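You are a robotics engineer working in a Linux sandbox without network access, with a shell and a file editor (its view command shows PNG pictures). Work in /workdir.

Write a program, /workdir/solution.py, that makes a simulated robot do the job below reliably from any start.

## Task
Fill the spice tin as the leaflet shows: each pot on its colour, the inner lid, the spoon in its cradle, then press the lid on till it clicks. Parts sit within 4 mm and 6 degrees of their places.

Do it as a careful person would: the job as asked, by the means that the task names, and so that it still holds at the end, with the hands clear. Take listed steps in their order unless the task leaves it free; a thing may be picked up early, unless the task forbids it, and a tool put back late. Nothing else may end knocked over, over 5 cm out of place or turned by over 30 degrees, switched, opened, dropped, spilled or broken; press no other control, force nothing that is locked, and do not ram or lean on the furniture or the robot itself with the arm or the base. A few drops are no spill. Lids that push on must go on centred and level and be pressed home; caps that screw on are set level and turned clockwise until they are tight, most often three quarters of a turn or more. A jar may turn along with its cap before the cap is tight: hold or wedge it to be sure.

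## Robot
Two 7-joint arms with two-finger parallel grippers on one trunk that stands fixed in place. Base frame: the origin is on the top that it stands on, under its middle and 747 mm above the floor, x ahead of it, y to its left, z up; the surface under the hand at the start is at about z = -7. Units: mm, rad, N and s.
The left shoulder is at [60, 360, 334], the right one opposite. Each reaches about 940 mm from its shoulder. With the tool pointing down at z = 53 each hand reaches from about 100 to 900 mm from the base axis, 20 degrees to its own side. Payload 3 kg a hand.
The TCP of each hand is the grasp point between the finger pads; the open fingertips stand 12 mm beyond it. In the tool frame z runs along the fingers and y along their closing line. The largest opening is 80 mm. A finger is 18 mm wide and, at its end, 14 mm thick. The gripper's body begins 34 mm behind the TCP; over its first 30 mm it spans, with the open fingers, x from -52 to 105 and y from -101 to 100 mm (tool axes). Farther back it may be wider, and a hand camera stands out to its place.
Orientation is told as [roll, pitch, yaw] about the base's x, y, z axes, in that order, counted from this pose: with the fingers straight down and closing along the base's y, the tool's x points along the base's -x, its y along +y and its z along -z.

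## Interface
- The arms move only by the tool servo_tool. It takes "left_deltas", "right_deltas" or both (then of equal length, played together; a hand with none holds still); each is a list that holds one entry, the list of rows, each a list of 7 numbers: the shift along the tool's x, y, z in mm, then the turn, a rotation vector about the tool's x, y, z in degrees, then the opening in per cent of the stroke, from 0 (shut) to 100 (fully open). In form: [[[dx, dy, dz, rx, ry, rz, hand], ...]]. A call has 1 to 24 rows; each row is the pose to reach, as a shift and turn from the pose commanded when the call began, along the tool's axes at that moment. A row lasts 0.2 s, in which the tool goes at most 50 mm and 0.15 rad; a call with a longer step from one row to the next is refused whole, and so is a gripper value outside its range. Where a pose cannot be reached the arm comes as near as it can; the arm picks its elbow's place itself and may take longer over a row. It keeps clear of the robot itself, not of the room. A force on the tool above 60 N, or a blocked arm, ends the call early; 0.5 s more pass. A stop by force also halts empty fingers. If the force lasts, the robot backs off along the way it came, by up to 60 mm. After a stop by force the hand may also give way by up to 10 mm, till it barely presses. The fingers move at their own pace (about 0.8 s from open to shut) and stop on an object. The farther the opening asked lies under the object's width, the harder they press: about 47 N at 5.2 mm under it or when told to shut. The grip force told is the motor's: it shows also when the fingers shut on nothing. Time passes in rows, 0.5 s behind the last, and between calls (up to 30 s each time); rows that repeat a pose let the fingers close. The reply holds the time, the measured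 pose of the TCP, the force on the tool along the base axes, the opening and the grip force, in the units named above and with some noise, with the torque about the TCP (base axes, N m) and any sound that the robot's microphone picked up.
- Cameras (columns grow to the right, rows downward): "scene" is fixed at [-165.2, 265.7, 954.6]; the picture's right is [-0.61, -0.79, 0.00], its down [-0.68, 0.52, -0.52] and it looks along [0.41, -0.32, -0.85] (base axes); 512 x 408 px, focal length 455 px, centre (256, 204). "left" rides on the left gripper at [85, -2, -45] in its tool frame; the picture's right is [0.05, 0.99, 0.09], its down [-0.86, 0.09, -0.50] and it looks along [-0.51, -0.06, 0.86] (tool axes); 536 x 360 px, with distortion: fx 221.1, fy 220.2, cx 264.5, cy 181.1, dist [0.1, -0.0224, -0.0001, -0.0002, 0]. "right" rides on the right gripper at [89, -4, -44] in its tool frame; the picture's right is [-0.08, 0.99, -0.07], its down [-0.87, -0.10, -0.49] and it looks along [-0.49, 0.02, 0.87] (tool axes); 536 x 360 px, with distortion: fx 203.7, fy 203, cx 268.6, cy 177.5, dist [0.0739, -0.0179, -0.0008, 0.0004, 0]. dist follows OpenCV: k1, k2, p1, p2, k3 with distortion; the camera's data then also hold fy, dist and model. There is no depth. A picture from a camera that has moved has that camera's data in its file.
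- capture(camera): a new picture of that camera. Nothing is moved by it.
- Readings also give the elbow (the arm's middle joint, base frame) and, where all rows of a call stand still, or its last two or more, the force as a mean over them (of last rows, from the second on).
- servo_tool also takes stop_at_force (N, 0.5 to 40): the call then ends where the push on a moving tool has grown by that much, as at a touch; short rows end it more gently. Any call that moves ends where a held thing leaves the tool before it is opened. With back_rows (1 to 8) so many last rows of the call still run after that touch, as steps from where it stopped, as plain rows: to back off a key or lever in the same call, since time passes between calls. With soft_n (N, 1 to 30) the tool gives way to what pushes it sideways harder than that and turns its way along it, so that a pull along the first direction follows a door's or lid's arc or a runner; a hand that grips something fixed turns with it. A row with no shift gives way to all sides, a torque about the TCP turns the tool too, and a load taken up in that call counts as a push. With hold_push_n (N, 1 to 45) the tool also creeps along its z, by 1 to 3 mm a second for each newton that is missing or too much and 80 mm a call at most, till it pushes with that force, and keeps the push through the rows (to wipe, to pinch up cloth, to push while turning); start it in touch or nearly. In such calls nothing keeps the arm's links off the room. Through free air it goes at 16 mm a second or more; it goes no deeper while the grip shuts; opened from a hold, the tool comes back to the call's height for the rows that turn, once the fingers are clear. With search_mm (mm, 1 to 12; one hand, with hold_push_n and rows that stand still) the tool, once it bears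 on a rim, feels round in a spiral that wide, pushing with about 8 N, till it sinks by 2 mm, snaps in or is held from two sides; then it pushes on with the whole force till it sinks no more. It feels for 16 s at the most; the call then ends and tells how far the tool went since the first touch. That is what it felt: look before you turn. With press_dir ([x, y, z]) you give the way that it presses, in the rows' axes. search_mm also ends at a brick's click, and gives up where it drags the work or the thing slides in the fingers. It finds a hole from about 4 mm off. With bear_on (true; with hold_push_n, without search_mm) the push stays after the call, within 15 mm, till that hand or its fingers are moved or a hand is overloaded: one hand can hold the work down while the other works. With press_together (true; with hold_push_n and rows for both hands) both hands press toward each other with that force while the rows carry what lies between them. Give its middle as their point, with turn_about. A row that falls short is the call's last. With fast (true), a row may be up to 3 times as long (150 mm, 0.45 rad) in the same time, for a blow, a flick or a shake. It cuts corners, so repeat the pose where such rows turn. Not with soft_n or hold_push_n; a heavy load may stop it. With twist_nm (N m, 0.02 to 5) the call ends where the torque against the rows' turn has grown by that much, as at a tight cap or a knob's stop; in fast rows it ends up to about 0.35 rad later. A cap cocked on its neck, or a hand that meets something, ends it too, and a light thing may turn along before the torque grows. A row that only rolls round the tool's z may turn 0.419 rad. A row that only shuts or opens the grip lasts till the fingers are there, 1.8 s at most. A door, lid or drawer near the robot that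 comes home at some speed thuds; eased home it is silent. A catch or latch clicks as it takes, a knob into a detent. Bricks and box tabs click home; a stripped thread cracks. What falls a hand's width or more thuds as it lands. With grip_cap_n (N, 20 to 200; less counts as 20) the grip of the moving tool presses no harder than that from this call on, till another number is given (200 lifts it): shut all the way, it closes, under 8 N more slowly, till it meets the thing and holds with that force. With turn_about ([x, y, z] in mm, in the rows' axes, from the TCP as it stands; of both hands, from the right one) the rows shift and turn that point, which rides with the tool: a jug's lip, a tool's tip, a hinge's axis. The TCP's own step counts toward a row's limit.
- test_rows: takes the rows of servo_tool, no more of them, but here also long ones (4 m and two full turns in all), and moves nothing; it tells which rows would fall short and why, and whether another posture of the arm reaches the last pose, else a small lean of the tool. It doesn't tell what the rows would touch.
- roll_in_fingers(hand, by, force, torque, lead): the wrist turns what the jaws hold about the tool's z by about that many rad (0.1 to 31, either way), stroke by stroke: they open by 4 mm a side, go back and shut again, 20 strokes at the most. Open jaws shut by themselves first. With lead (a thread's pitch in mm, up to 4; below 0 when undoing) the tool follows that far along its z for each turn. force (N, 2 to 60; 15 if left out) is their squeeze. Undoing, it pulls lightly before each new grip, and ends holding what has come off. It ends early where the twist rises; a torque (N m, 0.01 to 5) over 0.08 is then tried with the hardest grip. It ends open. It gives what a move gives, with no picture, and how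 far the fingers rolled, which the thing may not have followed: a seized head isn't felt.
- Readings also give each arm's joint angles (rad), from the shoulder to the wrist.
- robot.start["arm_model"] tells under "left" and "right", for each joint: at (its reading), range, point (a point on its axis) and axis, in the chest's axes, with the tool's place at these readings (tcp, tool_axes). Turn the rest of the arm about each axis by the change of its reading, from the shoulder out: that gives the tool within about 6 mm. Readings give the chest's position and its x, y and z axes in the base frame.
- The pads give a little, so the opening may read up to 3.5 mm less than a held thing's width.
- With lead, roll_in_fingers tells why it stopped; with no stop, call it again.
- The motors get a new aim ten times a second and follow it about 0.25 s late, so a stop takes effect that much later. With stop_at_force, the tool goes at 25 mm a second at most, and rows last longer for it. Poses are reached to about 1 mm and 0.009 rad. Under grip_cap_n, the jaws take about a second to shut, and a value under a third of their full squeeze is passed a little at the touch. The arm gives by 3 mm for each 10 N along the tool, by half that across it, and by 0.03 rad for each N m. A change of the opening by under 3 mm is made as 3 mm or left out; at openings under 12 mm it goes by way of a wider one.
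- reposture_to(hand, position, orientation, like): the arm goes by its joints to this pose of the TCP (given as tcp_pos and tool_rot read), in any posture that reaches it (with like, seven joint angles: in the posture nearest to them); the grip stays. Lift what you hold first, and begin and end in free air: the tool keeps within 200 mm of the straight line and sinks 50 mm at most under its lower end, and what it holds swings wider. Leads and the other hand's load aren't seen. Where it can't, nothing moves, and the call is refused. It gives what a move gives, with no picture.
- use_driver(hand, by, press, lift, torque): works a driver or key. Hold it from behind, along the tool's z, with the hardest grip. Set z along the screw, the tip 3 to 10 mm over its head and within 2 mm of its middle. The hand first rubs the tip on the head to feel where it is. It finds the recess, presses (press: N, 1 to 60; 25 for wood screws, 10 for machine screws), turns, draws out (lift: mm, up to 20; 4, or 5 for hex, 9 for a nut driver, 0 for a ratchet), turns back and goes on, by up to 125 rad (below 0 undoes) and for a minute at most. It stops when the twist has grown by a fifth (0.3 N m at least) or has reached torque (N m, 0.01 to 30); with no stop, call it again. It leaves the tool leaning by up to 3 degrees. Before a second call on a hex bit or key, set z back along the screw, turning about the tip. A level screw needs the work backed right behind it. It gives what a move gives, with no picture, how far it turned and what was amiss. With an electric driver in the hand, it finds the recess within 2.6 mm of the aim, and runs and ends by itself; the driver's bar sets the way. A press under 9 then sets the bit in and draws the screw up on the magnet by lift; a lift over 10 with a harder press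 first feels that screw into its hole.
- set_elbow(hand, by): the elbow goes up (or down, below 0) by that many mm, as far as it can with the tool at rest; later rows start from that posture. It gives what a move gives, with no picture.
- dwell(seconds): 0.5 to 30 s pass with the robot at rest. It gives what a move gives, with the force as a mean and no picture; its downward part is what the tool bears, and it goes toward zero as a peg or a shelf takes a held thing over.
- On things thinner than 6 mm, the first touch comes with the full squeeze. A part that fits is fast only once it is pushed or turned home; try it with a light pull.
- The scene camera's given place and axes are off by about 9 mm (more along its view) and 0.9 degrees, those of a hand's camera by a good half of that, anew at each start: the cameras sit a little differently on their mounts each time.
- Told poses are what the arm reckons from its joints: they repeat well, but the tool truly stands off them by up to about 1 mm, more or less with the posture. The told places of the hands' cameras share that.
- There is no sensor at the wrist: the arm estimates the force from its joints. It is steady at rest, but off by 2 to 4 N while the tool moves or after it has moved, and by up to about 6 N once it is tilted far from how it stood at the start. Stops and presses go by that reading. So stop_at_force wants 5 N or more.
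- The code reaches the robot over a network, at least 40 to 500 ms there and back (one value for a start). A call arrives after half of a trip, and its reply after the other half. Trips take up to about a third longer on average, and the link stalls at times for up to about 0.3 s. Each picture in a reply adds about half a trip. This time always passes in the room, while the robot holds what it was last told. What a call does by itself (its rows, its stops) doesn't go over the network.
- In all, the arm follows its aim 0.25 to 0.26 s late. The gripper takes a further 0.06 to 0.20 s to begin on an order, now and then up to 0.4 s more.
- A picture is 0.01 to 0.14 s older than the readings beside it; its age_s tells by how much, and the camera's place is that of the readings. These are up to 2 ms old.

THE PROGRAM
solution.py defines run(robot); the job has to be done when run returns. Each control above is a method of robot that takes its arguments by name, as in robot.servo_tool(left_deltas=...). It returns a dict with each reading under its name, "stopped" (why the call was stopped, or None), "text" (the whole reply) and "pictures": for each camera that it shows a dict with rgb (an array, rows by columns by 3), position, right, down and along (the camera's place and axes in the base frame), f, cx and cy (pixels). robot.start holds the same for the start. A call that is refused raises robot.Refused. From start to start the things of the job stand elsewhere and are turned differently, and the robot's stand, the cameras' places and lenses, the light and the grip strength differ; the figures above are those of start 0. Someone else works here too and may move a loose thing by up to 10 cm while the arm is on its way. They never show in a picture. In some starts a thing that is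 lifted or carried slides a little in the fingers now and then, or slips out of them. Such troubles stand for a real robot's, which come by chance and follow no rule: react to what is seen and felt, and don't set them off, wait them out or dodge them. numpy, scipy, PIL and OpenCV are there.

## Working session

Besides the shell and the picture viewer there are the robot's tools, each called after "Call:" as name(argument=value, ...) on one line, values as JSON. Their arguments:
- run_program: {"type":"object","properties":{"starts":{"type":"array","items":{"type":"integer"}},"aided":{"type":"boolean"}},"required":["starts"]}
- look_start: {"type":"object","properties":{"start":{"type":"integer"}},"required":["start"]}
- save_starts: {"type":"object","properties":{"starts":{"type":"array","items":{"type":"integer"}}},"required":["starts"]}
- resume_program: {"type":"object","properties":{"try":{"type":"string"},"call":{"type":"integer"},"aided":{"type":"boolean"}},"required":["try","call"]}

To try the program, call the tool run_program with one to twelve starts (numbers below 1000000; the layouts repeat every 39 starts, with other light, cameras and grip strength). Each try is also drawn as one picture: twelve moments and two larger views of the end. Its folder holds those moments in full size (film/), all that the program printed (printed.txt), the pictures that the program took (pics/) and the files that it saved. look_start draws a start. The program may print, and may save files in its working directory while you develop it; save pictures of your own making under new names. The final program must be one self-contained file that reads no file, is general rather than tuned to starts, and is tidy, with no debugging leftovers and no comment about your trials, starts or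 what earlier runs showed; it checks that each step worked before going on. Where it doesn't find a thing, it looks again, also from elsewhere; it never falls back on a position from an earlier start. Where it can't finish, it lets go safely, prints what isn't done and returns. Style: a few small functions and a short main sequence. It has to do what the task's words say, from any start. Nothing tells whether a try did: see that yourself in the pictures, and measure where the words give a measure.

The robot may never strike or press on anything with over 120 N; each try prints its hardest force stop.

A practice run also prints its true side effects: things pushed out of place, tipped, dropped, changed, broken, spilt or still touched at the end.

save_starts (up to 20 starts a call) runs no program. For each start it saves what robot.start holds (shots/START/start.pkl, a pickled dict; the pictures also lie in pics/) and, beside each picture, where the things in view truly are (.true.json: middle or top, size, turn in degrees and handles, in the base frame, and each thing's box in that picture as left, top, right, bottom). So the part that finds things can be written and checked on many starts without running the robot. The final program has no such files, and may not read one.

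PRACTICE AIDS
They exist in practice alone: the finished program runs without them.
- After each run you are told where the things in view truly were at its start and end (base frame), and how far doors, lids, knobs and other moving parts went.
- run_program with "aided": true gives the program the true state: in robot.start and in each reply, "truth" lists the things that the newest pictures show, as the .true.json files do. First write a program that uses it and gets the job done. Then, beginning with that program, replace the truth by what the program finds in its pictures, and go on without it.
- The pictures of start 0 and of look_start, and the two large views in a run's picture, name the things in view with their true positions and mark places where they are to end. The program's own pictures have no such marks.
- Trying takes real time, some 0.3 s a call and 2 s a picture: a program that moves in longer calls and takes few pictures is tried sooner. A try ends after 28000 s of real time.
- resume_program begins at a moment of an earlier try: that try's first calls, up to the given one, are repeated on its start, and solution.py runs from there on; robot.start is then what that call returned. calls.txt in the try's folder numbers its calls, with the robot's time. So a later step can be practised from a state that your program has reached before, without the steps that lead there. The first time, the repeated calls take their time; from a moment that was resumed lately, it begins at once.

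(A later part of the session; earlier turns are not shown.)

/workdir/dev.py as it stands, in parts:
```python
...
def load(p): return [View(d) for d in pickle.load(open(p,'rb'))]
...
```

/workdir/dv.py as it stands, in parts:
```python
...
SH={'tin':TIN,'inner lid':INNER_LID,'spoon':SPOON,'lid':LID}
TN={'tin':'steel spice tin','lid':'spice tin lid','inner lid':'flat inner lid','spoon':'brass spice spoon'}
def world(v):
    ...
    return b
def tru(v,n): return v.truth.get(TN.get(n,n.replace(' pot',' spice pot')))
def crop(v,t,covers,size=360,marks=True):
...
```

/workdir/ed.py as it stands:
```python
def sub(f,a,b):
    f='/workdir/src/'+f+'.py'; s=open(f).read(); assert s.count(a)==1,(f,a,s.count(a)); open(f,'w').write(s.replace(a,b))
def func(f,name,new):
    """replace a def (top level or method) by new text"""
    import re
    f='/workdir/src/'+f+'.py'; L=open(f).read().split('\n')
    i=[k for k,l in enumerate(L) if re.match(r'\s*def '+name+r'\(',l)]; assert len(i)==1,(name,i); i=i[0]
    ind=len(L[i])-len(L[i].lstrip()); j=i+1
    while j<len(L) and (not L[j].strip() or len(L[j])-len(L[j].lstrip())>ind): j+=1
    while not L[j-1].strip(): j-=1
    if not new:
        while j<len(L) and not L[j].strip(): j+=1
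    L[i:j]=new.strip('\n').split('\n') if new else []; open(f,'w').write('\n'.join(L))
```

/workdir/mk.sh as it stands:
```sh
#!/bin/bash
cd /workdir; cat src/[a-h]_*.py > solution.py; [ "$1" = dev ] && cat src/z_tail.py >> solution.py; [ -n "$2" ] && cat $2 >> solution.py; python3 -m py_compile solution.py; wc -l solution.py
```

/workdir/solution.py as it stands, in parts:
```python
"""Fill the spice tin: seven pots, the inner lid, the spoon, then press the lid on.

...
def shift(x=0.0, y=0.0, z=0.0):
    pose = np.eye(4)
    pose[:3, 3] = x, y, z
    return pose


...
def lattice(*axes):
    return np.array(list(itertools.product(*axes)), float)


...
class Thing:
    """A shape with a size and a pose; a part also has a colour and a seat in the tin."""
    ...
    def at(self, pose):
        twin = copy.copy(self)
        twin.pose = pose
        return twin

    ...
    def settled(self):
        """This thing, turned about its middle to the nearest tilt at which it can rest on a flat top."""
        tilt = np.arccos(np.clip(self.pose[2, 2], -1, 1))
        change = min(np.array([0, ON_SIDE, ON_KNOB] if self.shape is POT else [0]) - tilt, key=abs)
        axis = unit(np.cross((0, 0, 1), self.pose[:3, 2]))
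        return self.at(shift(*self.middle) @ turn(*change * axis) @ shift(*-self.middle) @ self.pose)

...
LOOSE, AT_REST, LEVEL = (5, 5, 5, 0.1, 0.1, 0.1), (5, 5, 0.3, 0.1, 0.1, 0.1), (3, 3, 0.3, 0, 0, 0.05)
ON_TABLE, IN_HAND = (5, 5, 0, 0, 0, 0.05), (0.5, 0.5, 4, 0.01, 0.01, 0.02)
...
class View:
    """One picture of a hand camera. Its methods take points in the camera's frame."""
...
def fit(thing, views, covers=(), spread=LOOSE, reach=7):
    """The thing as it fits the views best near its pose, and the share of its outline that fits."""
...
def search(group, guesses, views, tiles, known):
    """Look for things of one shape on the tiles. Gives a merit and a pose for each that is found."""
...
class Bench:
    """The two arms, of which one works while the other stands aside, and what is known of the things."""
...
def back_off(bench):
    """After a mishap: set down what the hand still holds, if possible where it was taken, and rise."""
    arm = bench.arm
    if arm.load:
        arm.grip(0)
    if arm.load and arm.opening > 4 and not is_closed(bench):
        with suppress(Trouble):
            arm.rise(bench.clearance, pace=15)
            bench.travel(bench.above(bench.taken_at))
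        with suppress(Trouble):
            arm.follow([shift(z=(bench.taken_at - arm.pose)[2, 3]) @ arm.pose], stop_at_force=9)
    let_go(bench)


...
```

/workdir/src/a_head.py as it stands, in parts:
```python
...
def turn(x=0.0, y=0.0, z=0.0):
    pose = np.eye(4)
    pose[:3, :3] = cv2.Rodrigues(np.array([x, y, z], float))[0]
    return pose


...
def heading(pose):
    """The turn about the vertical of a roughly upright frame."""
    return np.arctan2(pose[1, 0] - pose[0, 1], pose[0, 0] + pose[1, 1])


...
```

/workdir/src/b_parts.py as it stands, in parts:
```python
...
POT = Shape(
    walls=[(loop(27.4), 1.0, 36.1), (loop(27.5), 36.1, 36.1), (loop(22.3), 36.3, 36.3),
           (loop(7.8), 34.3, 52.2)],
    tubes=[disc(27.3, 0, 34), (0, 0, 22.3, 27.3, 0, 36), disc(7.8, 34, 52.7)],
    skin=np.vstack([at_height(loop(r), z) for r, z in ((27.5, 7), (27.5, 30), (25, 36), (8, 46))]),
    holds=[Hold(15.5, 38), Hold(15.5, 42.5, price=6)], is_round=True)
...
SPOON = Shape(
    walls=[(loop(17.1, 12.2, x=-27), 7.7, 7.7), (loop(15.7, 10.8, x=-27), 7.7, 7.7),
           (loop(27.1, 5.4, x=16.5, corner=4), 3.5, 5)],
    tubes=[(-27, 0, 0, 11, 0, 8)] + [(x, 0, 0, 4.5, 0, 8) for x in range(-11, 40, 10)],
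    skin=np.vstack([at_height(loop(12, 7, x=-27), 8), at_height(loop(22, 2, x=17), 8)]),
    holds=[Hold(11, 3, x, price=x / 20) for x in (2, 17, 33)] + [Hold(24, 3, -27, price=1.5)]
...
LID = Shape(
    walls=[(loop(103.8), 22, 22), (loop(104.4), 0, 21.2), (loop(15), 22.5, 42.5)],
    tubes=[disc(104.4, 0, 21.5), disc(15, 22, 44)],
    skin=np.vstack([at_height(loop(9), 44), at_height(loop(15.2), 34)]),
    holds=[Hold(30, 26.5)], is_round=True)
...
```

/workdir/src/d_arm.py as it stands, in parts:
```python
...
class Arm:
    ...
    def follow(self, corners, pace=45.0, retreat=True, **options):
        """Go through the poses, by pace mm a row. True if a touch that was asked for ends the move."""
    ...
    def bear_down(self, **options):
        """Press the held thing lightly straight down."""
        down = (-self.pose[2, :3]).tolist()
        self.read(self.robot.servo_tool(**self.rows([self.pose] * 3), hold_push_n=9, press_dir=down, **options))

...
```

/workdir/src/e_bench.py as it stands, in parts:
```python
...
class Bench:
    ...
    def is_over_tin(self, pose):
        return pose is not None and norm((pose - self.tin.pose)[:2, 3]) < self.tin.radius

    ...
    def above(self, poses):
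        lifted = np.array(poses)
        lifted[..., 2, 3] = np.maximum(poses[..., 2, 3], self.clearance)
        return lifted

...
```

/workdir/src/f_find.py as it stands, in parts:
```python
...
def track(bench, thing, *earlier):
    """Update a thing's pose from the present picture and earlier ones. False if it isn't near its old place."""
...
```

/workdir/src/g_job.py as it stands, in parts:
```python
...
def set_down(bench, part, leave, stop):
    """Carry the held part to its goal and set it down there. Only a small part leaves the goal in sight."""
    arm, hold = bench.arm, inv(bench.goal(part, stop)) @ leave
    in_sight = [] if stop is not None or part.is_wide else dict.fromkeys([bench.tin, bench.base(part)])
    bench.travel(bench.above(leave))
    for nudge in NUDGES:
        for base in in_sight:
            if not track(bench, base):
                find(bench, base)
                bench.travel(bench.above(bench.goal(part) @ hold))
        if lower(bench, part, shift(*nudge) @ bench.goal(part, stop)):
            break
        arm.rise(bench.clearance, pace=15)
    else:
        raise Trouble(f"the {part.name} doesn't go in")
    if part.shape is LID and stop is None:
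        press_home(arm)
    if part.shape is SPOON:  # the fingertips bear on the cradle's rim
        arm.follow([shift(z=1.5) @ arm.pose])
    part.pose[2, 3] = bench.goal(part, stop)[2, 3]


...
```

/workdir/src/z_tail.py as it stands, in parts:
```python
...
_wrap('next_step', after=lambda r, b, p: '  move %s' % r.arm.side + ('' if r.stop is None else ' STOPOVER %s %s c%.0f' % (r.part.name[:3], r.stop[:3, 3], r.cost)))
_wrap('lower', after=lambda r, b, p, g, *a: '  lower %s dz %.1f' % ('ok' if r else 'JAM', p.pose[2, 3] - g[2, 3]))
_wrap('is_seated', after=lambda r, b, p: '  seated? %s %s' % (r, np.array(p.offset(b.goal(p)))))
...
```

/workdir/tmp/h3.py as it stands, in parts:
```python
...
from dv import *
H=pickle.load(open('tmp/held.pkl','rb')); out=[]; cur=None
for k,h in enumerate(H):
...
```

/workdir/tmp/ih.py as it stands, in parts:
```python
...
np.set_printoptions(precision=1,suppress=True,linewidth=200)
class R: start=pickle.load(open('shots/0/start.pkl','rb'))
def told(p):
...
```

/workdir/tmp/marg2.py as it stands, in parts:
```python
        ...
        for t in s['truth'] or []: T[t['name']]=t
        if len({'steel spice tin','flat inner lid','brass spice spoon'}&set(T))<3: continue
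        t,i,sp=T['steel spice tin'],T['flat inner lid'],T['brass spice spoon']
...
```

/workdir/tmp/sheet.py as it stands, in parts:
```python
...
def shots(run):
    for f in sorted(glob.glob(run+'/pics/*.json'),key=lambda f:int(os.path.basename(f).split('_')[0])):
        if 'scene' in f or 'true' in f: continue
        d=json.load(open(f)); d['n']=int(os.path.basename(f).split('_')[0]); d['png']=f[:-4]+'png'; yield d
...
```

View /workdir/tmp/a.png

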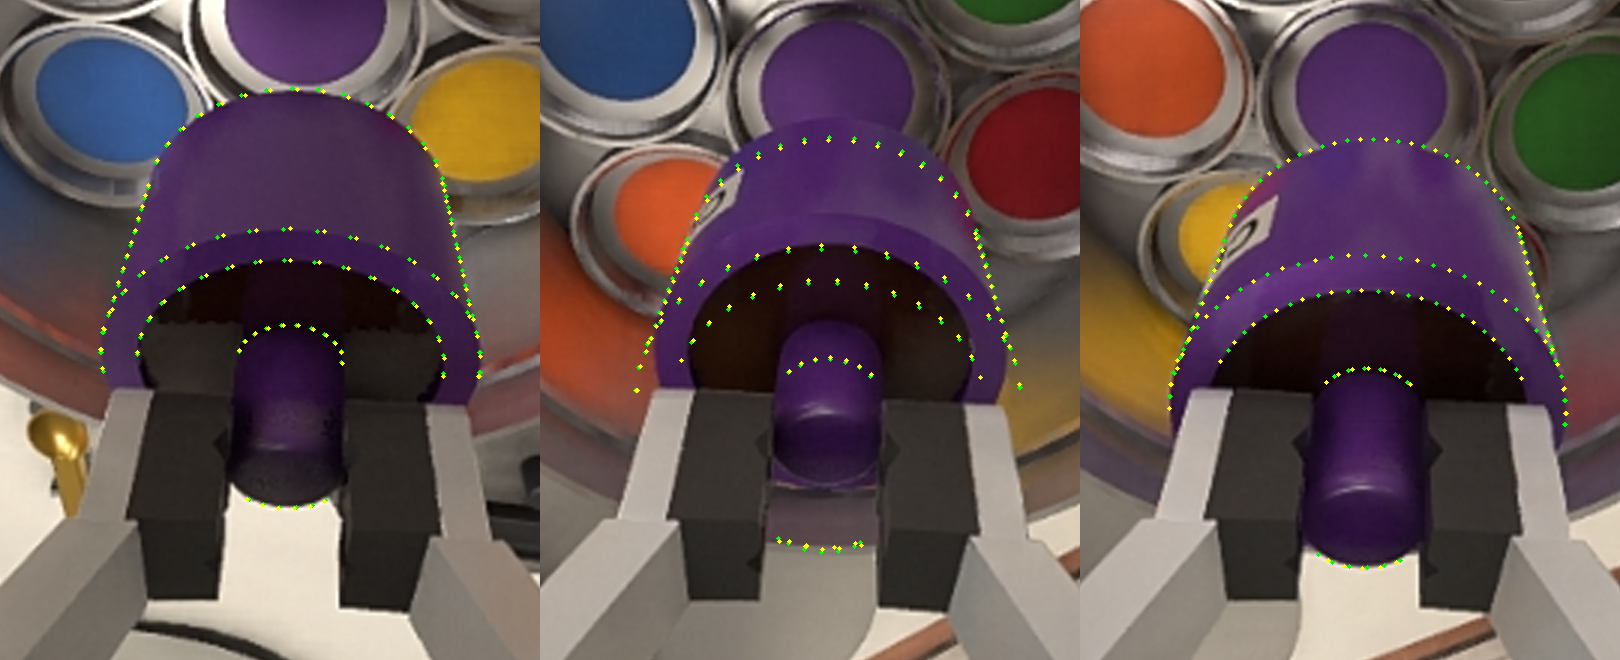

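```bash
cd /workdir && python3 - <<'E'
import glob,re
# long servo calls = spiral searches
for f in sorted(glob.glob('runs/0[3-5]*/calls.txt')):
    L=[l.split() for l in open(f)]; T=[float(l[1]) for l in L]
    s=[(L[k][0],round(T[k]-T[k-1])) for k in range(2,len(L)) if L[k][3]=='servo_tool' and L[k-1][3]=='servo_tool' and L[k-2][3]=='servo_tool' and T[k]-T[k-1]>9]
    if s: print(f.split('/')[1],s)
E
grep -H -i "felt\|spiral\|search\|sank\|drag" runs/0[2-5]*/log.txt | sed 's/rot.*q \[[^]]*\]//' | cut -c1-260 | tail -14; grep -c JAM runs/0[3-5]*/log.txt | grep -v ":0"; ls runs/*/shots.pkl | wc -l; ls runs/*/shots.pkl | cut -d/ -f2 | cut -d_ -f1 | uniq -c | tr '\n' ' '
```

```text
044_start1036 [('243', 18)]
044_start1037 [('84', 18), ('232', 18)]
044_start53 [('84', 18)]
045_start1048 [('208', 11)]
047_start1116 [('103', 17)]
055_start1187 [('192', 17)]
056_start1195 [('82', 17), ('89', 17), ('96', 17), ('103', 17), ('110', 17), ('117', 17), ('124', 17), ('131', 17)]
056_start1198 [('214', 17)]
runs/045_start1036/log.txt: 202.4      servo l [356.6  25.3  62. ]  the left tool went since the first touch: [0.1, -0.2, -6.8] | stopped in row 3 (left hand): it sank and bears again, or is held from two sides; the commanded pose is now the measured one
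runs/045_start1036/log.txt: 276.7      servo l [303.3 -67.8  63.3]  the left tool went since the first touch: [0.5, 0.7, -6.8] | stopped in row 3 (left hand): it sank and bears again, or is held from two sides; the commanded pose is now the measured one
runs/045_start1036/log.txt: 352.4      servo l [251.5 -35.1  63.4]  the left tool went since the first touch: [0.6, -1.1, -6.6] | stopped in row 3 (left hand): it sank and bears again, or is held from two sides; the commanded pose is now the measured one
runs/045_start1037/log.txt: 141.7      servo l [259.7 -51.   57.1]  the left tool went since the first touch: [-0.8, 0.1, -6.9] | stopped in row 3 (left hand): it sank and bears again, or is held from two sides; the commanded pose is now the measured one
runs/045_start1037/log.txt: 194.1      servo r [307.9 -14.4  59.7]  the right tool went since the first touch: [0.1, -0.3, -6.6] | stopped in row 3 (right hand): it sank and bears again, or is held from two sides; the commanded pose is now the measured one
runs/045_start1037/log.txt: 230.5      servo r [313.8 -75.1  59.2]  the right tool went since the first touch: [0.1, 1.0, -6.7] | stopped in row 3 (right hand): it sank and bears again, or is held from two sides; the commanded pose is now the measured one
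runs/045_start1037/log.txt: 301.9      servo r [255.2   8.3  58.4]  the right tool went since the first touch: [-0.3, -1.0, -7.0] | stopped in row 3 (right hand): it sank and bears again, or is held from two sides; the commanded pose is now the measured one
runs/045_start1037/log.txt: 337.1      servo r [210.2 -83.5  59. ]  the right tool went since the first touch: [1.0, -0.5, -6.6] | stopped in row 3 (right hand): it sank and bears again, or is held from two sides; the commanded pose is now the measured one
runs/045_start1037/log.txt: 373.6      servo r [204.3 -24.4  58.9]  the right tool went since the first touch: [1.6, -0.6, -7.0] | stopped in row 3 (right hand): it sank and bears again, or is held from two sides; the commanded pose is now the measured one
runs/045_start1048/log.txt: 133.3      servo l [351.5 343.2  61.3]  the left tool went since the first touch: [-1.3, -0.6, -7.8] | stopped in row 3 (left hand): it sank and bears again, or is held from two sides; the commanded pose is now the measured one
runs/045_start1048/log.txt: 260.4      servo l [407.7 306.5  59.5]  the left tool went since the first touch: [-0.1, 4.3, -9.9] | stopped in row 3 (left hand): it sank and bears again, or is held from two sides; the commanded pose is now the measured one
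runs/045_start1048/log.txt: 297.8      servo l [347.7 273.   60. ]  the left tool went since the first touch: [1.7, 2.3, -8.9] | stopped in row 3 (left hand): it sank and bears again, or is held from two sides; the commanded pose is now the measured one
runs/045_start1048/log.txt: 529.9      servo l [292.4 308.   60.5]  the left tool went since the first touch: [0.7, 0.3, -6.9] | stopped in row 3 (left hand): it sank and bears again, or is held from two sides; the commanded pose is now the measured one
runs/045_start1048/log.txt: 568.1      servo l [291.6 370.2  61. ]  the left tool went since the first touch: [1.0, 0.5, -7.6] | stopped in row 3 (left hand): it sank and bears again, or is held from two sides; the commanded pose is now the measured one
runs/030_start143/log.txt:2
runs/036_start1025/log.txt:3
runs/041_start1048/log.txt:53
138
      1 004       3 006       1 007       1 008       1 009       2 010       3 011       1 012       3 013       3 014       3 015       1 016       3 017       2 018       2 019       2 020      10 021      12 024      10 027      10 028      12 029      12 030       1 031       8 032       2 036       6 038       4 039       4 041       4 044       4 045       1 050       4 051       1 053       1 057 
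```

```bash
cd /workdir && python3 - <<'E'
from ed import *
func('c_see','refit','''
def refit(thing, views, covers, spread=LOOSE):
    """The best of several fits, with a bonus for close ones and for a level one."""
    options = [(thing, spread, 3, 0.03), (thing, spread, 9, 0)]
    if spread is IN_HAND:  # it may have slid down between the fingers
        options += [(thing.at(shift(z=-drop) @ thing.pose), spread, 3, -0.03) for drop in (4, 8, 12, 16)]
    else:
        options.append((thing.settled(), np.minimum(spread, LEVEL), 3, 0.1))
    if spread is ON_TABLE:
        options += [(thing.at(thing.pose @ shift(x, y)), spread, 3, 0.08) for x, y in lattice((-2, 2), (-2, 2))]
    fits = [(*fit(start, views, covers, *limits), bonus) for start, *limits, bonus in options]
    return max(fits, key=lambda one: one[1] + one[2])[:2]
''')
E
./mk.sh; cat > tmp/ih2.py <<'E'
import pickle,json,sys,glob,re,cv2,numpy as np,collections
sys.path.insert(0,'.')
import solution as S
np.set_printoptions(precision=1,suppress=True,linewidth=200)
class R: start=pickle.load(open('shots/0/start.pkl','rb'))
def old(thing,views,covers,spread):
    f=[(*S.fit(thing,views,covers,spread,r),b) for r,b in ((3,.03),(9,0))]
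    return max(f,key=lambda o:o[1]+o[2])[:2]
TN={'lid':'spice tin lid','inner lid':'flat inner lid','spoon':'brass spice spoon'}
SH={'lid':S.LID,'inner lid':S.INNER_LID,'spoon':S.SPOON}
cases=[]
for d in sorted(glob.glob('runs/0[2-5]*/shots.pkl')):
    if int(d[5:8])<24: continue
    sh=pickle.load(open(d,'rb'))
    for l in open(d[:-9]+'log.txt'):
        m=re.search(r'track held #(\d+) \w+ sc\S+ mm\S+ (.*?) c\[',l)
        if m:
            p=sh[int(m[1])]; t=[t for t in p['truth'] or [] if t['name']==TN.get(m[2],m[2].replace(' pot',' spice pot'))]
            if t and 'things' in p: cases.append((d.split('/')[1]+'#'+m[1],m[2],p,np.array(t[0]['centre'])))
pickle.dump(cases,open('tmp/held.pkl','wb')); print(len(cases))
res=collections.defaultdict(list)
for tag,name,p,true in cases:
    b=S.Bench(R); a=b.arms[p['side']=='right']; a.camera_fix=p['fix']; a.pose=p['tool']; a.opening=p['opening']
    p=dict(p,rgb=cv2.imdecode(p['rgb'],1)); v=S.View(a,p); t=S.Thing(name,SH.get(name,S.POT),p['scale'],p['things'][name])
    def tr(f,t):
        s,q=f(t,[v],[],S.IN_HAND)
        return (s if q>=(S.FAIR_FIT if S.norm(s.middle-t.middle)<4 else S.GOOD_FIT) else t),q
    (o,qo),(n,qn)=tr(old,t),tr(S.refit,t)
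    if S.norm(o.middle-n.middle)>1.2 or abs(t.middle-true)[2]>4.5: print(tag,name,'as taken',t.middle-true,'old',o.middle-true,round(qo,2),'new',n.middle-true,round(qn,2))
    k=name.split()[-1] if 'pot' in name else name
    res[k,0].append([abs(x.middle-true)[2]>3.6 for x in (o,n)])
    for dz in (7,11,14):
        u=o.at(S.shift(z=dz)@o.pose); res[k,dz].append([abs(tr(f,u)[0].middle-true)[2]>3.6 for f in (old,S.refit)])
for k in sorted(res): print(k,len(res[k]),'wrong old/new',np.sum(res[k],0))
E
time python3 tmp/ih2.py
```

```text
1365 solution.py
944
024_start24#22 red pot as taken [-0.1 -0.1  6.2] old [ 0.2 -0.3  0.8] 0.65 new [ 0.2 -0.3  0.8] 0.65
024_start26#36 yellow pot as taken [0.  0.  5.4] old [-0.8  0.2 -0.7] 0.68 new [-0.8  0.2 -0.7] 0.68
024_start36#45 blue pot as taken [0.4 0.7 4.9] old [0.7 0.6 0.4] 0.72 new [0.7 0.6 0.4] 0.72
027_start27#61 spoon as taken [-0.8 -1.1 -0.1] old [-0.8 -1.1 -0.1] 0.42 new [ 0.1 -1.6 -8. ] 0.54
027_start32#50 blue pot as taken [-0.  -0.4 10.4] old [-0.1 -0.6  0.3] 0.71 new [-0.1 -0.6  0.3] 0.71
027_start32#65 inner lid as taken [-1.1  0.8  5.4] old [-0.7  0.5  0.1] 0.76 new [-0.7  0.5  0.1] 0.76
027_start38#80 spoon as taken [-1.1  1.6  2.4] old [-0.7  1.6  2.7] 0.49 new [-0.7  0.4  0.9] 0.64
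028_start0#34 orange pot as taken [ 0.7  1.  11. ] old [0.5 0.2 0.7] 0.75 new [0.5 0.2 0.7] 0.75
029_start13#50 black pot as taken [-1.2 -0.3  6.5] old [-1.3 -0.4 -0.2] 0.55 new [-1.3 -0.4 -0.2] 0.55
029_start20#75 spoon as taken [0.2 0.4 6.6] old [-0.1  1.5 -0.8] 0.53 new [-0.   0.6 -1.1] 0.59
029_start25#34 orange pot as taken [ 0.5 -0.1  5.1] old [ 0.1  0.2 -0.3] 0.68 new [ 0.1  0.2 -0.3] 0.68
029_start33#63 spoon as taken [-0.  -0.1 -0.5] old [0.  0.3 3.3] 0.5 new [ 0.   0.5 -4.4] 0.62
030_start102#70 lid as taken [-0.2  0.6  5.8] old [-0.1  0.2 -1.7] 0.81 new [-0.1  0.2 -1.7] 0.81
030_start132#47 black pot as taken [-0.3 -0.1  4.7] old [-0.3  0.1 -0.1] 0.66 new [-0.3  0.1 -0.1] 0.66
030_start143#99 lid as taken [0.8 0.2 5.2] old [ 1.4  0.7 -0.9] 0.7 new [ 1.4  0.7 -0.9] 0.7
032_start157#44 blue pot as taken [0.9 0.2 8.8] old [-0.1  0.3 -0. ] 0.62 new [-0.1  0.3 -0. ] 0.62
032_start157#82 inner lid as taken [0.4 0.  4.5] old [ 1.  -0.9 -1.8] 0.77 new [ 1.  -0.9 -1.8] 0.77
044_start1048#93 spoon as taken [ 0.4  3.3 -5.5] old [ 0.6  3.4 -5.4] 0.42 new [ 0.6  3.4 -5.4] 0.42
051_start1012#87 lid as taken [ 1.3  1.  12.4] old [1.3 1.3 1.7] 0.56 new [ 1.3  0.2 -0.6] 0.76
057_start1195#33 purple pot as taken [ 1.  -0.4  6.4] old [ 0.8 -0.   0.1] 0.76 new [ 0.8 -0.   0.1] 0.76
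('inner lid', 0) 77 wrong old/new [0 0]
('inner lid', 7) 77 wrong old/new [13  0]
('inner lid', 11) 77 wrong old/new [44  0]
('inner lid', 14) 77 wrong old/new [59  1]
('lid', 0) 106 wrong old/new [0 0]
('lid', 7) 106 wrong old/new [6 4]
('lid', 11) 106 wrong old/new [34  5]
('lid', 14) 106 wrong old/new [62  3]
('pot', 0) 656 wrong old/new [0 0]
('pot', 7) 656 wrong old/new [117   2]
('pot', 11) 656 wrong old/new [309   1]
('pot', 14) 656 wrong old/new [487   1]
('spoon', 0) 105 wrong old/new [7 9]
('spoon', 7) 105 wrong old/new [28 20]
('spoon', 11) 105 wrong old/new [50 20]
('spoon', 14) 105 wrong old/new [72 21]
real	6m34.731s
user	6m26.925s
sys	0m2.139s
```

```bash
cd /workdir && python3 - <<'E'
from ed import *
func('g_job','lower','''
def lower(bench, part, goal, may_circle):
    """Look at the part in the hand and lower it onto the goal till it bears. True if it got there."""
    def is_on_well_rim():
        return part.shape is POT and bench.is_over_tin(goal) and slack <= (arm.pose - leave)[2, 3] < slack + 10

    arm, as_taken = bench.arm, part.pose
    is_seen = track(bench, part)
    slide = (as_taken - part.pose)[2, 3]
    slack = (4.3 if part.shape is LID else 5) + max(0, -slide)
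    if part.shape.is_round:
        goal = goal @ turn(z=heading(inv(goal) @ part.pose))
    leave = goal @ inv(part.pose) @ arm.pose
    off_wall = shift(*(bench.tin.pose - goal)[:2, 3] * 0.035) @ leave
    way_in = [shift(z=-6) @ bench.above(off_wall), shift(z=22) @ off_wall, shift(z=17) @ leave]
    bears = arm.follow(way_in, stop_at_force=10)
    for top, bottom in ((16, 8), (7, -4 - max(0, slide))):
        bears = bears or arm.follow([shift(z=top) @ leave, shift(z=bottom) @ leave], pace=2, stop_at_force=7)
    if is_on_well_rim():
        arm.bear_down()
    if is_on_well_rim() and is_seen and may_circle:  # circling a pot that is in its well would drag the tin
        arm.bear_down(search_mm=5)
    return (arm.pose - leave)[2, 3] < slack
''')
sub('g_job','if lower(bench, part, shift(*nudge) @ bench.goal(part, stop)):','if lower(bench, part, shift(*nudge) @ bench.goal(part, stop), may_circle=not any(nudge)):')
E
./mk.sh; python3 - <<'E'
import glob,os,cv2,numpy as np
I=[]
for run,call in (('047_start1116',103),('055_start1187',192),('056_start1198',214)):
    L=[l.split() for l in open('runs/%s/calls.txt'%run)]
    print(run,[(l[0],l[1],l[3][:4]) for l in L[call-6:call+10]])
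    k=sum(l[3]=='capture' for l in L[:call])
    F=sorted((f for f in glob.glob('runs/%s/pics/*.png'%run) if '/000_' not in f),key=lambda f:int(os.path.basename(f).split('_')[0]))
    I.append(np.hstack([cv2.imread(f)[:,68:468] for f in F[k-2:k+2]])); print(F[k-2:k+2])
cv2.imwrite('tmp/a.png',np.vstack(I))
E
```

```text
1370 solution.py
047_start1116 [('98', '152.0', 'capt'), ('99', '155.7', 'serv'), ('100', '157.3', 'serv'), ('101', '158.7', 'serv'), ('102', '159.9', 'serv'), ('103', '176.8', 'serv'), ('104', '178.6', 'serv'), ('105', '179.6', 'serv'), ('106', '179.8', 'capt'), ('107', '179.9', 'test'), ('108', '181.3', 'serv'), ('109', '181.4', 'capt'), ('110', '181.8', 'test'), ('111', '183.6', 'serv'), ('112', '183.7', 'capt'), ('113', '183.9', 'test')]
['runs/047_start1116/pics/106_left.png', 'runs/047_start1116/pics/116_left.png', 'runs/047_start1116/pics/126_left.png', 'runs/047_start1116/pics/129_left.png']
055_start1187 [('187', '252.6', 'serv'), ('188', '252.6', 'capt'), ('189', '256.2', 'serv'), ('190', '258.3', 'serv'), ('191', '259.5', 'serv'), ('192', '276.3', 'serv'), ('193', '276.4', 'test'), ('194', '278.0', 'serv'), ('195', '278.0', 'capt'), ('196', '281.8', 'serv'), ('197', '283.0', 'serv'), ('198', '283.1', 'test'), ('199', '284.7', 'serv'), ('200', '284.7', 'capt'), ('201', '288.5', 'serv'), ('202', '289.7', 'serv')]
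['runs/055_start1187/pics/206_right.png', 'runs/055_start1187/pics/214_right.png', 'runs/055_start1187/pics/223_right.png', 'runs/055_start1187/pics/228_right.png']
056_start1198 [('209', '292.2', 'capt'), ('210', '296.1', 'serv'), ('211', '297.9', 'serv'), ('212', '299.5', 'serv'), ('213', '300.6', 'serv'), ('214', '317.8', 'serv'), ('215', '319.6', 'serv'), ('216', '320.6', 'serv'), ('217', '320.7', 'capt'), ('218', '320.8', 'test'), ('219', '322.0', 'serv'), ('220', '322.1', 'capt'), ('221', '322.4', 'test'), ('222', '324.1', 'serv'), ('223', '324.2', 'capt'), ('224', '324.3', 'test')]
['runs/056_start1198/pics/227_right.png', 'runs/056_start1198/pics/236_right.png', 'runs/056_start1198/pics/246_right.png', 'runs/056_start1198/pics/249_right.png']
```

View /workdir/tmp/a.png

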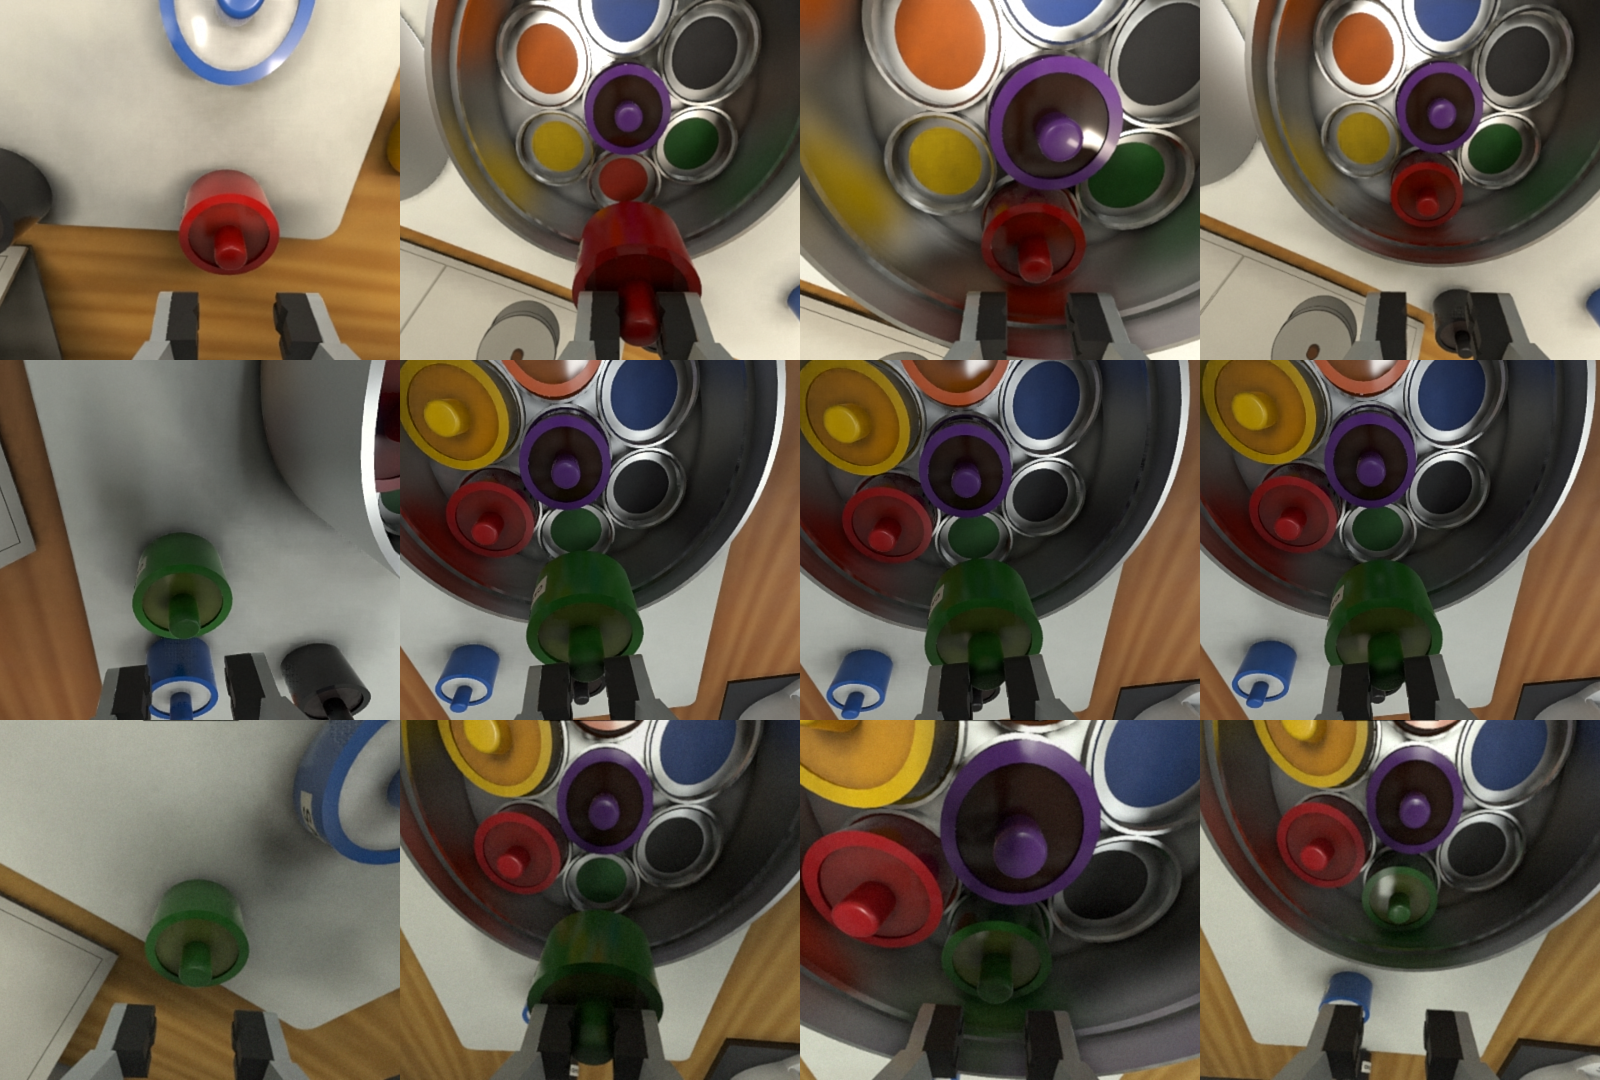

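```bash
cd /workdir && cat > tmp/slide.py <<'E'

_pu = pick_up
_drops = itertools.cycle((11, 7, 14, 9, 12))
def pick_up(b, p, stop):
    r = _pu(b, p, stop)
    d = 6 if p.shape is SPOON else next(_drops)
    p.pose = shift(z=d) @ p.pose
    return r
E
./mk.sh dev tmp/slide.py
```

```text
1445 solution.py
```

Call:
run_program(starts=[1195,1187,1198,1048], aided=true)

```text
start 1195: the program ran to its end; ended at 181 s after 111 calls; force stops 0; side effects: spice clove is still touched; picture: runs/058_start1195/film.png
truly, at the start (base frame, mm): yellow spice pot middle [432.0, 124.0, 31.0], turned 33.0 degrees; red spice pot middle [415.0, 214.0, 31.0], turned -30.0 degrees; green spice pot middle [262.0, 215.0, 31.0], turned 172.0 degrees; black spice pot middle [508.0, 168.0, 31.0], turned -164.0 degrees; blue spice pot middle [477.0, 316.0, 20.0], turned -86.0 degrees; orange spice pot middle [204.0, 119.0, 31.0], turned 28.0 degrees; purple spice pot middle [362.0, 321.0, 20.0], turned -46.0 degrees; flat inner lid middle [431.0, -265.0, 15.0], turned -7.0 degrees; brass spice spoon middle [244.0, -265.0, 17.0], turned -92.0 degrees; leaflet middle [646.0, -133.0, 127.0], turned -90.0 degrees; steel spice tin middle [333.0, -68.0, 41.0], turned -92.0 degrees; white prep board middle [360.0, -145.0, 4.0], turned -92.0 degrees
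truly, at the end (base frame, mm): yellow spice pot middle [432.0, 124.0, 31.0], turned 33.0 degrees; red spice pot middle [415.0, 214.0, 31.0], turned -30.0 degrees; green spice pot middle [262.0, 215.0, 31.0], turned 172.0 degrees; black spice pot middle [508.0, 168.0, 31.0], turned -164.0 degrees; blue spice pot middle [477.0, 316.0, 20.0], turned -86.0 degrees; orange spice pot middle [204.0, 119.0, 31.0], turned 28.0 degrees; purple spice pot middle [333.0, -69.0, 35.0], turned -59.0 degrees; flat inner lid middle [431.0, -265.0, 15.0], turned -7.0 degrees; brass spice spoon middle [244.0, -265.0, 17.0], turned -92.0 degrees; spice tin lid middle [248.0, -521.0, 25.0], turned 5.0 degrees; steel spice tin middle [333.0, -68.0, 41.0], turned -92.0 degrees; white prep board middle [360.0, -145.0, 4.0], turned -92.0 degrees; leaflet middle [646.0, -133.0, 127.0], turned -90.0 degrees; green t-shirt middle [407.0, -811.0, -3.0], its own corners (two of the hem, then the upper outer ends) [[251.0, -1012.0, -4.0], [552.0, -1020.0, -3.0], [640.0, -717.0, -2.0], [180.0, -704.0, -2.0]], the middle of its top edge [412.0, -631.0, -4.0], 100% lying open
Mishap with the purple pot: the left arm stopped: stopped in row 2 (left hand): the held thing left the tool; the commanded pose is now the measured one.
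, line 1316, in move_part
    set_down(bench, part, pick_up(bench, part, stop), stop)
    ~~~~~~~~^^^^^^^^^^^^^^^^^^^^^^^^^^^^^^^^^^^^^^^^^^^^^^^
  File "solution.py", line 1258, in set_down
    if lower(bench, part, shift(*nudge) @ bench.goal(part, stop), may_circle=not any(nudge)):
       ~~~~~^^^^^^^^^^^^^^^^^^^^^^^^^^^^^^^^^^^^^^^^^^^^^^^^^^^^^^^^^^^^^^^^^^^^^^^^^^^^^^^^
  File "solution.py", line 1411, in g
    if after: _log(after(r, *a, **k), '(%.1fs)' % (_tm.process_time() - t0))
                   ~~~~~^^^^^^^^^^^^
TypeError: <lambda>() got an unexpected keyword argument 'may_circle'

start 1187: the program ran to its end; ended at 139 s after 87 calls; force stops 0; side effects: spice clove is still touched; picture: runs/058_start1187/film.png
truly, at the start (base frame, mm): yellow spice pot middle [462.0, 321.0, 21.0], turned -79.0 degrees; red spice pot middle [251.0, 79.0, 33.0], turned -76.0 degrees; green spice pot middle [453.0, 46.0, 33.0], turned 87.0 degrees; black spice pot middle [345.0, 150.0, 33.0], turned -139.0 degrees; blue spice pot middle [456.0, 132.0, 33.0], turned 136.0 degrees; orange spice pot middle [392.0, 198.0, 33.0], turned 178.0 degrees; purple spice pot middle [221.0, 266.0, 33.0], turned 14.0 degrees; flat inner lid middle [412.0, -262.0, 17.0], turned 81.0 degrees; brass spice spoon middle [235.0, -268.0, 19.0], turned -92.0 degrees; spice tin lid middle [283.0, -502.0, 29.0], turned 86.0 degrees; leaflet middle [627.0, -181.0, 129.0], turned -92.0 degrees; white prep board middle [349.0, -145.0, 6.0], turned -92.0 degrees; steel spice tin middle [323.0, -66.0, 43.0], turned -92.0 degrees
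truly, at the end (base frame, mm): red spice pot middle [251.0, 79.0, 33.0], turned -76.0 degrees; green spice pot middle [453.0, 46.0, 33.0], turned 87.0 degrees; black spice pot middle [345.0, 150.0, 33.0], turned -139.0 degrees; orange spice pot middle [392.0, 198.0, 33.0], turned 178.0 degrees; purple spice pot middle [324.0, -66.0, 37.0], turned 9.0 degrees; flat inner lid middle [412.0, -262.0, 17.0], turned 81.0 degrees; brass spice spoon middle [235.0, -268.0, 19.0], turned -92.0 degrees; spice tin lid middle [283.0, -502.0, 29.0], turned 86.0 degrees; steel spice tin middle [323.0, -66.0, 43.0], turned -92.0 degrees; white prep board middle [349.0, -145.0, 6.0], turned -92.0 degrees; leaflet middle [627.0, -181.0, 129.0], turned -92.0 degrees; wooden tasting tray middle [591.0, 793.0, 7.0], turned -88.0 degrees; white spoon middle [581.0, 783.0, 7.0], turned -73.0 degrees; blue ramekin middle [687.0, 858.0, 23.0], turned -92.0 degrees
, line 1316, in move_part
    set_down(bench, part, pick_up(bench, part, stop), stop)
    ~~~~~~~~^^^^^^^^^^^^^^^^^^^^^^^^^^^^^^^^^^^^^^^^^^^^^^^
  File "solution.py", line 1258, in set_down
    if lower(bench, part, shift(*nudge) @ bench.goal(part, stop), may_circle=not any(nudge)):
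       ~~~~~^^^^^^^^^^^^^^^^^^^^^^^^^^^^^^^^^^^^^^^^^^^^^^^^^^^^^^^^^^^^^^^^^^^^^^^^^^^^^^^^
  File "solution.py", line 1411, in g
    if after: _log(after(r, *a, **k), '(%.1fs)' % (_tm.process_time() - t0))
                   ~~~~~^^^^^^^^^^^^
TypeError: <lambda>() got an unexpected keyword argument 'may_circle'

start 1198: the program ran to its end; ended at 135 s after 81 calls; force stops 0; side effects: spice clove is still touched; picture: runs/058_start1198/film.png
truly, at the start (base frame, mm): yellow spice pot middle [522.0, 328.0, 22.0], turned 44.0 degrees; red spice pot middle [263.0, 128.0, 27.0], turned -136.0 degrees; green spice pot middle [459.0, 206.0, 27.0], turned 53.0 degrees; black spice pot middle [388.0, 329.0, 22.0], turned -76.0 degrees; blue spice pot middle [389.0, 166.0, 27.0], turned 86.0 degrees; orange spice pot middle [176.0, 246.0, 21.0], turned -10.0 degrees; purple spice pot middle [482.0, 11.0, 27.0], turned -73.0 degrees; flat inner lid middle [455.0, -235.0, 11.0], turned 79.0 degrees; brass spice spoon middle [253.0, -247.0, 13.0], turned 90.0 degrees; spice tin lid middle [311.0, -417.0, 23.0], turned 33.0 degrees; leaflet middle [657.0, -76.0, 123.0], turned -91.0 degrees; white prep board middle [366.0, -120.0, -1.0], turned -90.0 degrees; steel spice tin middle [337.0, -42.0, 37.0], turned -90.0 degrees
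truly, at the end (base frame, mm): yellow spice pot middle [522.0, 328.0, 22.0], turned 44.0 degrees; red spice pot middle [263.0, 128.0, 27.0], turned -136.0 degrees; blue spice pot middle [389.0, 166.0, 27.0], turned 86.0 degrees; orange spice pot middle [176.0, 246.0, 21.0], turned -10.0 degrees; purple spice pot middle [337.0, -42.0, 31.0], turned -79.0 degrees; flat inner lid middle [455.0, -235.0, 11.0], turned 79.0 degrees; brass spice spoon middle [253.0, -247.0, 13.0], turned 90.0 degrees; spice tin lid middle [311.0, -417.0, 23.0], turned 33.0 degrees; steel spice tin middle [337.0, -42.0, 37.0], turned -90.0 degrees; white prep board middle [366.0, -120.0, -1.0], turned -90.0 degrees; leaflet middle [657.0, -76.0, 123.0], turned -91.0 degrees; green t-shirt middle [428.0, -786.0, -8.0], its own corners (two of the hem, then the upper outer ends) [[276.0, -990.0, -8.0], [577.0, -991.0, -7.0], [659.0, -686.0, -7.0], [198.0, -684.0, -7.0]], the middle of its top edge [429.0, -606.0, -8.0], 100% lying open
, line 1316, in move_part
    set_down(bench, part, pick_up(bench, part, stop), stop)
    ~~~~~~~~^^^^^^^^^^^^^^^^^^^^^^^^^^^^^^^^^^^^^^^^^^^^^^^
  File "solution.py", line 1258, in set_down
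    if lower(bench, part, shift(*nudge) @ bench.goal(part, stop), may_circle=not any(nudge)):
       ~~~~~^^^^^^^^^^^^^^^^^^^^^^^^^^^^^^^^^^^^^^^^^^^^^^^^^^^^^^^^^^^^^^^^^^^^^^^^^^^^^^^^
  File "solution.py", line 1411, in g
    if after: _log(after(r, *a, **k), '(%.1fs)' % (_tm.process_time() - t0))
                   ~~~~~^^^^^^^^^^^^
TypeError: <lambda>() got an unexpected keyword argument 'may_circle'

start 1048: the program ran to its end; ended at 133 s after 79 calls; force stops 0; side effects: spice clove is still touched; picture: runs/058_start1048/film.png
truly, at the start (base frame, mm): yellow spice pot middle [361.0, 738.0, 20.0], turned -2.0 degrees; red spice pot middle [395.0, 508.0, 32.0], turned -58.0 degrees; green spice pot middle [429.0, 587.0, 32.0], turned -162.0 degrees; black spice pot middle [237.0, 670.0, 32.0], turned 25.0 degrees; blue spice pot middle [543.0, 712.0, 20.0], turned -119.0 degrees; orange spice pot middle [342.0, 633.0, 32.0], turned 173.0 degrees; purple spice pot middle [244.0, 548.0, 32.0], turned -96.0 degrees; flat inner lid middle [439.0, 123.0, 15.0], turned -130.0 degrees; brass spice spoon middle [260.0, 143.0, 16.0], turned -92.0 degrees; spice tin lid middle [249.0, -120.0, 24.0], turned -37.0 degrees; leaflet middle [668.0, 259.0, 126.0], turned -92.0 degrees; white prep board middle [376.0, 264.0, 3.0], turned -92.0 degrees; steel spice tin middle [350.0, 342.0, 43.0], turned -92.0 degrees
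truly, at the end (base frame, mm): yellow spice pot middle [361.0, 738.0, 20.0], turned -2.0 degrees; red spice pot middle [395.0, 508.0, 32.0], turned -58.0 degrees; green spice pot middle [429.0, 587.0, 32.0], turned -162.0 degrees; black spice pot middle [237.0, 670.0, 32.0], turned 25.0 degrees; blue spice pot middle [543.0, 712.0, 20.0], turned -119.0 degrees; orange spice pot middle [342.0, 633.0, 32.0], turned 173.0 degrees; purple spice pot middle [350.0, 342.0, 36.0], turned -115.0 degrees; flat inner lid middle [439.0, 123.0, 15.0], turned -130.0 degrees; brass spice spoon middle [260.0, 143.0, 16.0], turned -92.0 degrees; spice tin lid middle [249.0, -120.0, 24.0], turned -37.0 degrees; steel spice tin middle [350.0, 342.0, 43.0], turned -92.0 degrees; white prep board middle [376.0, 264.0, 3.0], turned -92.0 degrees; leaflet middle [668.0, 259.0, 126.0], turned -92.0 degrees; green t-shirt middle [417.0, -403.0, -4.0], its own corners (two of the hem, then the upper outer ends) [[259.0, -602.0, -5.0], [560.0, -613.0, -4.0], [651.0, -310.0, -4.0], [190.0, -294.0, -4.0]], the middle of its top edge [423.0, -223.0, -5.0], 100% lying open
, line 1316, in move_part
    set_down(bench, part, pick_up(bench, part, stop), stop)
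    ~~~~~~~~^^^^^^^^^^^^^^^^^^^^^^^^^^^^^^^^^^^^^^^^^^^^^^^
  File "solution.py", line 1258, in set_down
    if lower(bench, part, shift(*nudge) @ bench.goal(part, stop), may_circle=not any(nudge)):
       ~~~~~^^^^^^^^^^^^^^^^^^^^^^^^^^^^^^^^^^^^^^^^^^^^^^^^^^^^^^^^^^^^^^^^^^^^^^^^^^^^^^^^
  File "solution.py", line 1411, in g
    if after: _log(after(r, *a, **k), '(%.1fs)' % (_tm.process_time() - t0))
                   ~~~~~^^^^^^^^^^^^
TypeError: <lambda>() got an unexpected keyword argument 'may_circle'
```

```bash
cd /workdir && ./mk.sh && ./lg.py 058; grep -h "track held" runs/058*/log.txt | sed 's/c\[.*ERR/ERR/' | cut -c9-110
```

```text
1370 solution.py
== 058_start1048
 s1.012/sc0.79 s1.017/sc0.69 | 70 pur: L
 132.5 Traceback (most recent call last):
  File "solution.py", line 1435, in run
    try: _run(_Spy(robot))
  File "solution.py", line 1362, in run
    put_in_layer(bench, layer)
  File "solution.py", line 1349, in put_in_layer
    put_in(bench, part, unsure=part.pose is None)
  File "solution.py", line 1410, in g
    t0 = _tm.process_time(); r = f(*a, **k)
  File "solution.py", line 1336, in put_in
    move_part(bench, next_step(bench, part))
  File "solution.py", line 1316, in move_part
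    set_down(bench, part, pick_up(bench, part, stop), stop)
  File "solution.py", line 1258, in set_down JAM@
  File "solution.py", line 1411, in g
    if after: _log(after(r, *a, **k), '(%.1fs)' % (_tm.process_time() - t0))
TypeError: <lambda>() got an unexpected keyword argument 'may_circle' END 132.5 cpu 66.7
== 058_start1187
 s0.937/sc0.83 s0.936/sc0.88 | 76 pur: R
 139.2 Traceback (most recent call last):
  File "solution.py", line 1435, in run
    try: _run(_Spy(robot))
  File "solution.py", line 1362, in run
    put_in_layer(bench, layer)
  File "solution.py", line 1349, in put_in_layer
    put_in(bench, part, unsure=part.pose is None)
  File "solution.py", line 1410, in g
    t0 = _tm.process_time(); r = f(*a, **k)
  File "solution.py", line 1336, in put_in
    move_part(bench, next_step(bench, part))
  File "solution.py", line 1316, in move_part
    set_down(bench, part, pick_up(bench, part, stop), stop)
  File "solution.py", line 1258, in set_down JAM@
  File "solution.py", line 1411, in g
    if after: _log(after(r, *a, **k), '(%.1fs)' % (_tm.process_time() - t0))
TypeError: <lambda>() got an unexpected keyword argument 'may_circle' END 139.2 cpu 72.1
== 058_start1195
 s0.947/sc0.85 s0.945/sc0.82 | 83 pur: L SLIP <SEEK #23 T purple e1 tilt0/0> L
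 181.2 Traceback (most recent call last):
  File "solution.py", line 1435, in run
    try: _run(_Spy(robot))
  File "solution.py", line 1362, in run
    put_in_layer(bench, layer)
  File "solution.py", line 1349, in put_in_layer
    put_in(bench, part, unsure=part.pose is None)
  File "solution.py", line 1410, in g
    t0 = _tm.process_time(); r = f(*a, **k)
  File "solution.py", line 1336, in put_in
    move_part(bench, next_step(bench, part))
  File "solution.py", line 1316, in move_part
    set_down(bench, part, pick_up(bench, part, stop), stop)
  File "solution.py", line 1258, in set_down JAM@
  File "solution.py", line 1411, in g
    if after: _log(after(r, *a, **k), '(%.1fs)' % (_tm.process_time() - t0))
TypeError: <lambda>() got an unexpected keyword argument 'may_circle' END 181.2 cpu 73.2
== 058_start1198
 s0.965/sc0.80 s0.964/sc0.78 | 78 pur: L
 135.0 Traceback (most recent call last):
  File "solution.py", line 1435, in run
    try: _run(_Spy(robot))
  File "solution.py", line 1362, in run
    put_in_layer(bench, layer)
  File "solution.py", line 1349, in put_in_layer
    put_in(bench, part, unsure=part.pose is None)
  File "solution.py", line 1410, in g
    t0 = _tm.process_time(); r = f(*a, **k)
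  File "solution.py", line 1336, in put_in
    move_part(bench, next_step(bench, part))
  File "solution.py", line 1316, in move_part
    set_down(bench, part, pick_up(bench, part, stop), stop)
  File "solution.py", line 1258, in set_down JAM@
  File "solution.py", line 1411, in g
    if after: _log(after(r, *a, **k), '(%.1fs)' % (_tm.process_time() - t0))
TypeError: <lambda>() got an unexpected keyword argument 'may_circle' END 135.0 cpu 70.9
 track held #17 ok sc0.59 mm-1.00 purple pot ERR [-0.2  0.2 -0.6] ttilt 0 (0.1s)
 track held #19 ok sc0.74 mm-1.00 purple pot ERR [0.2 0.1 0. ] ttilt 0 (0.1s)
 track held #26 ok sc0.73 mm-1.00 purple pot ERR [ 1.2 -0.1 -0.6] ttilt 1 (0.1s)
 track held #19 ok sc0.63 mm-1.00 purple pot ERR [ 0.5 -0.5  0.5] ttilt 0 (0.1s)
```

```bash
cd /workdir && sed -i "s/_wrap('lower', after=lambda r, b, p, g, \*a:/_wrap('lower', after=lambda r, b, p, g, *a, **k:/" src/z_tail.py && grep -n "_wrap('lower'" src/z_tail.py && ./mk.sh dev tmp/slide.py
```

```text
56:_wrap('lower', after=lambda r, b, p, g, *a, **k: '  lower %s dz %.1f' % ('ok' if r else 'JAM', p.pose[2, 3] - g[2, 3]))
1445 solution.py
```

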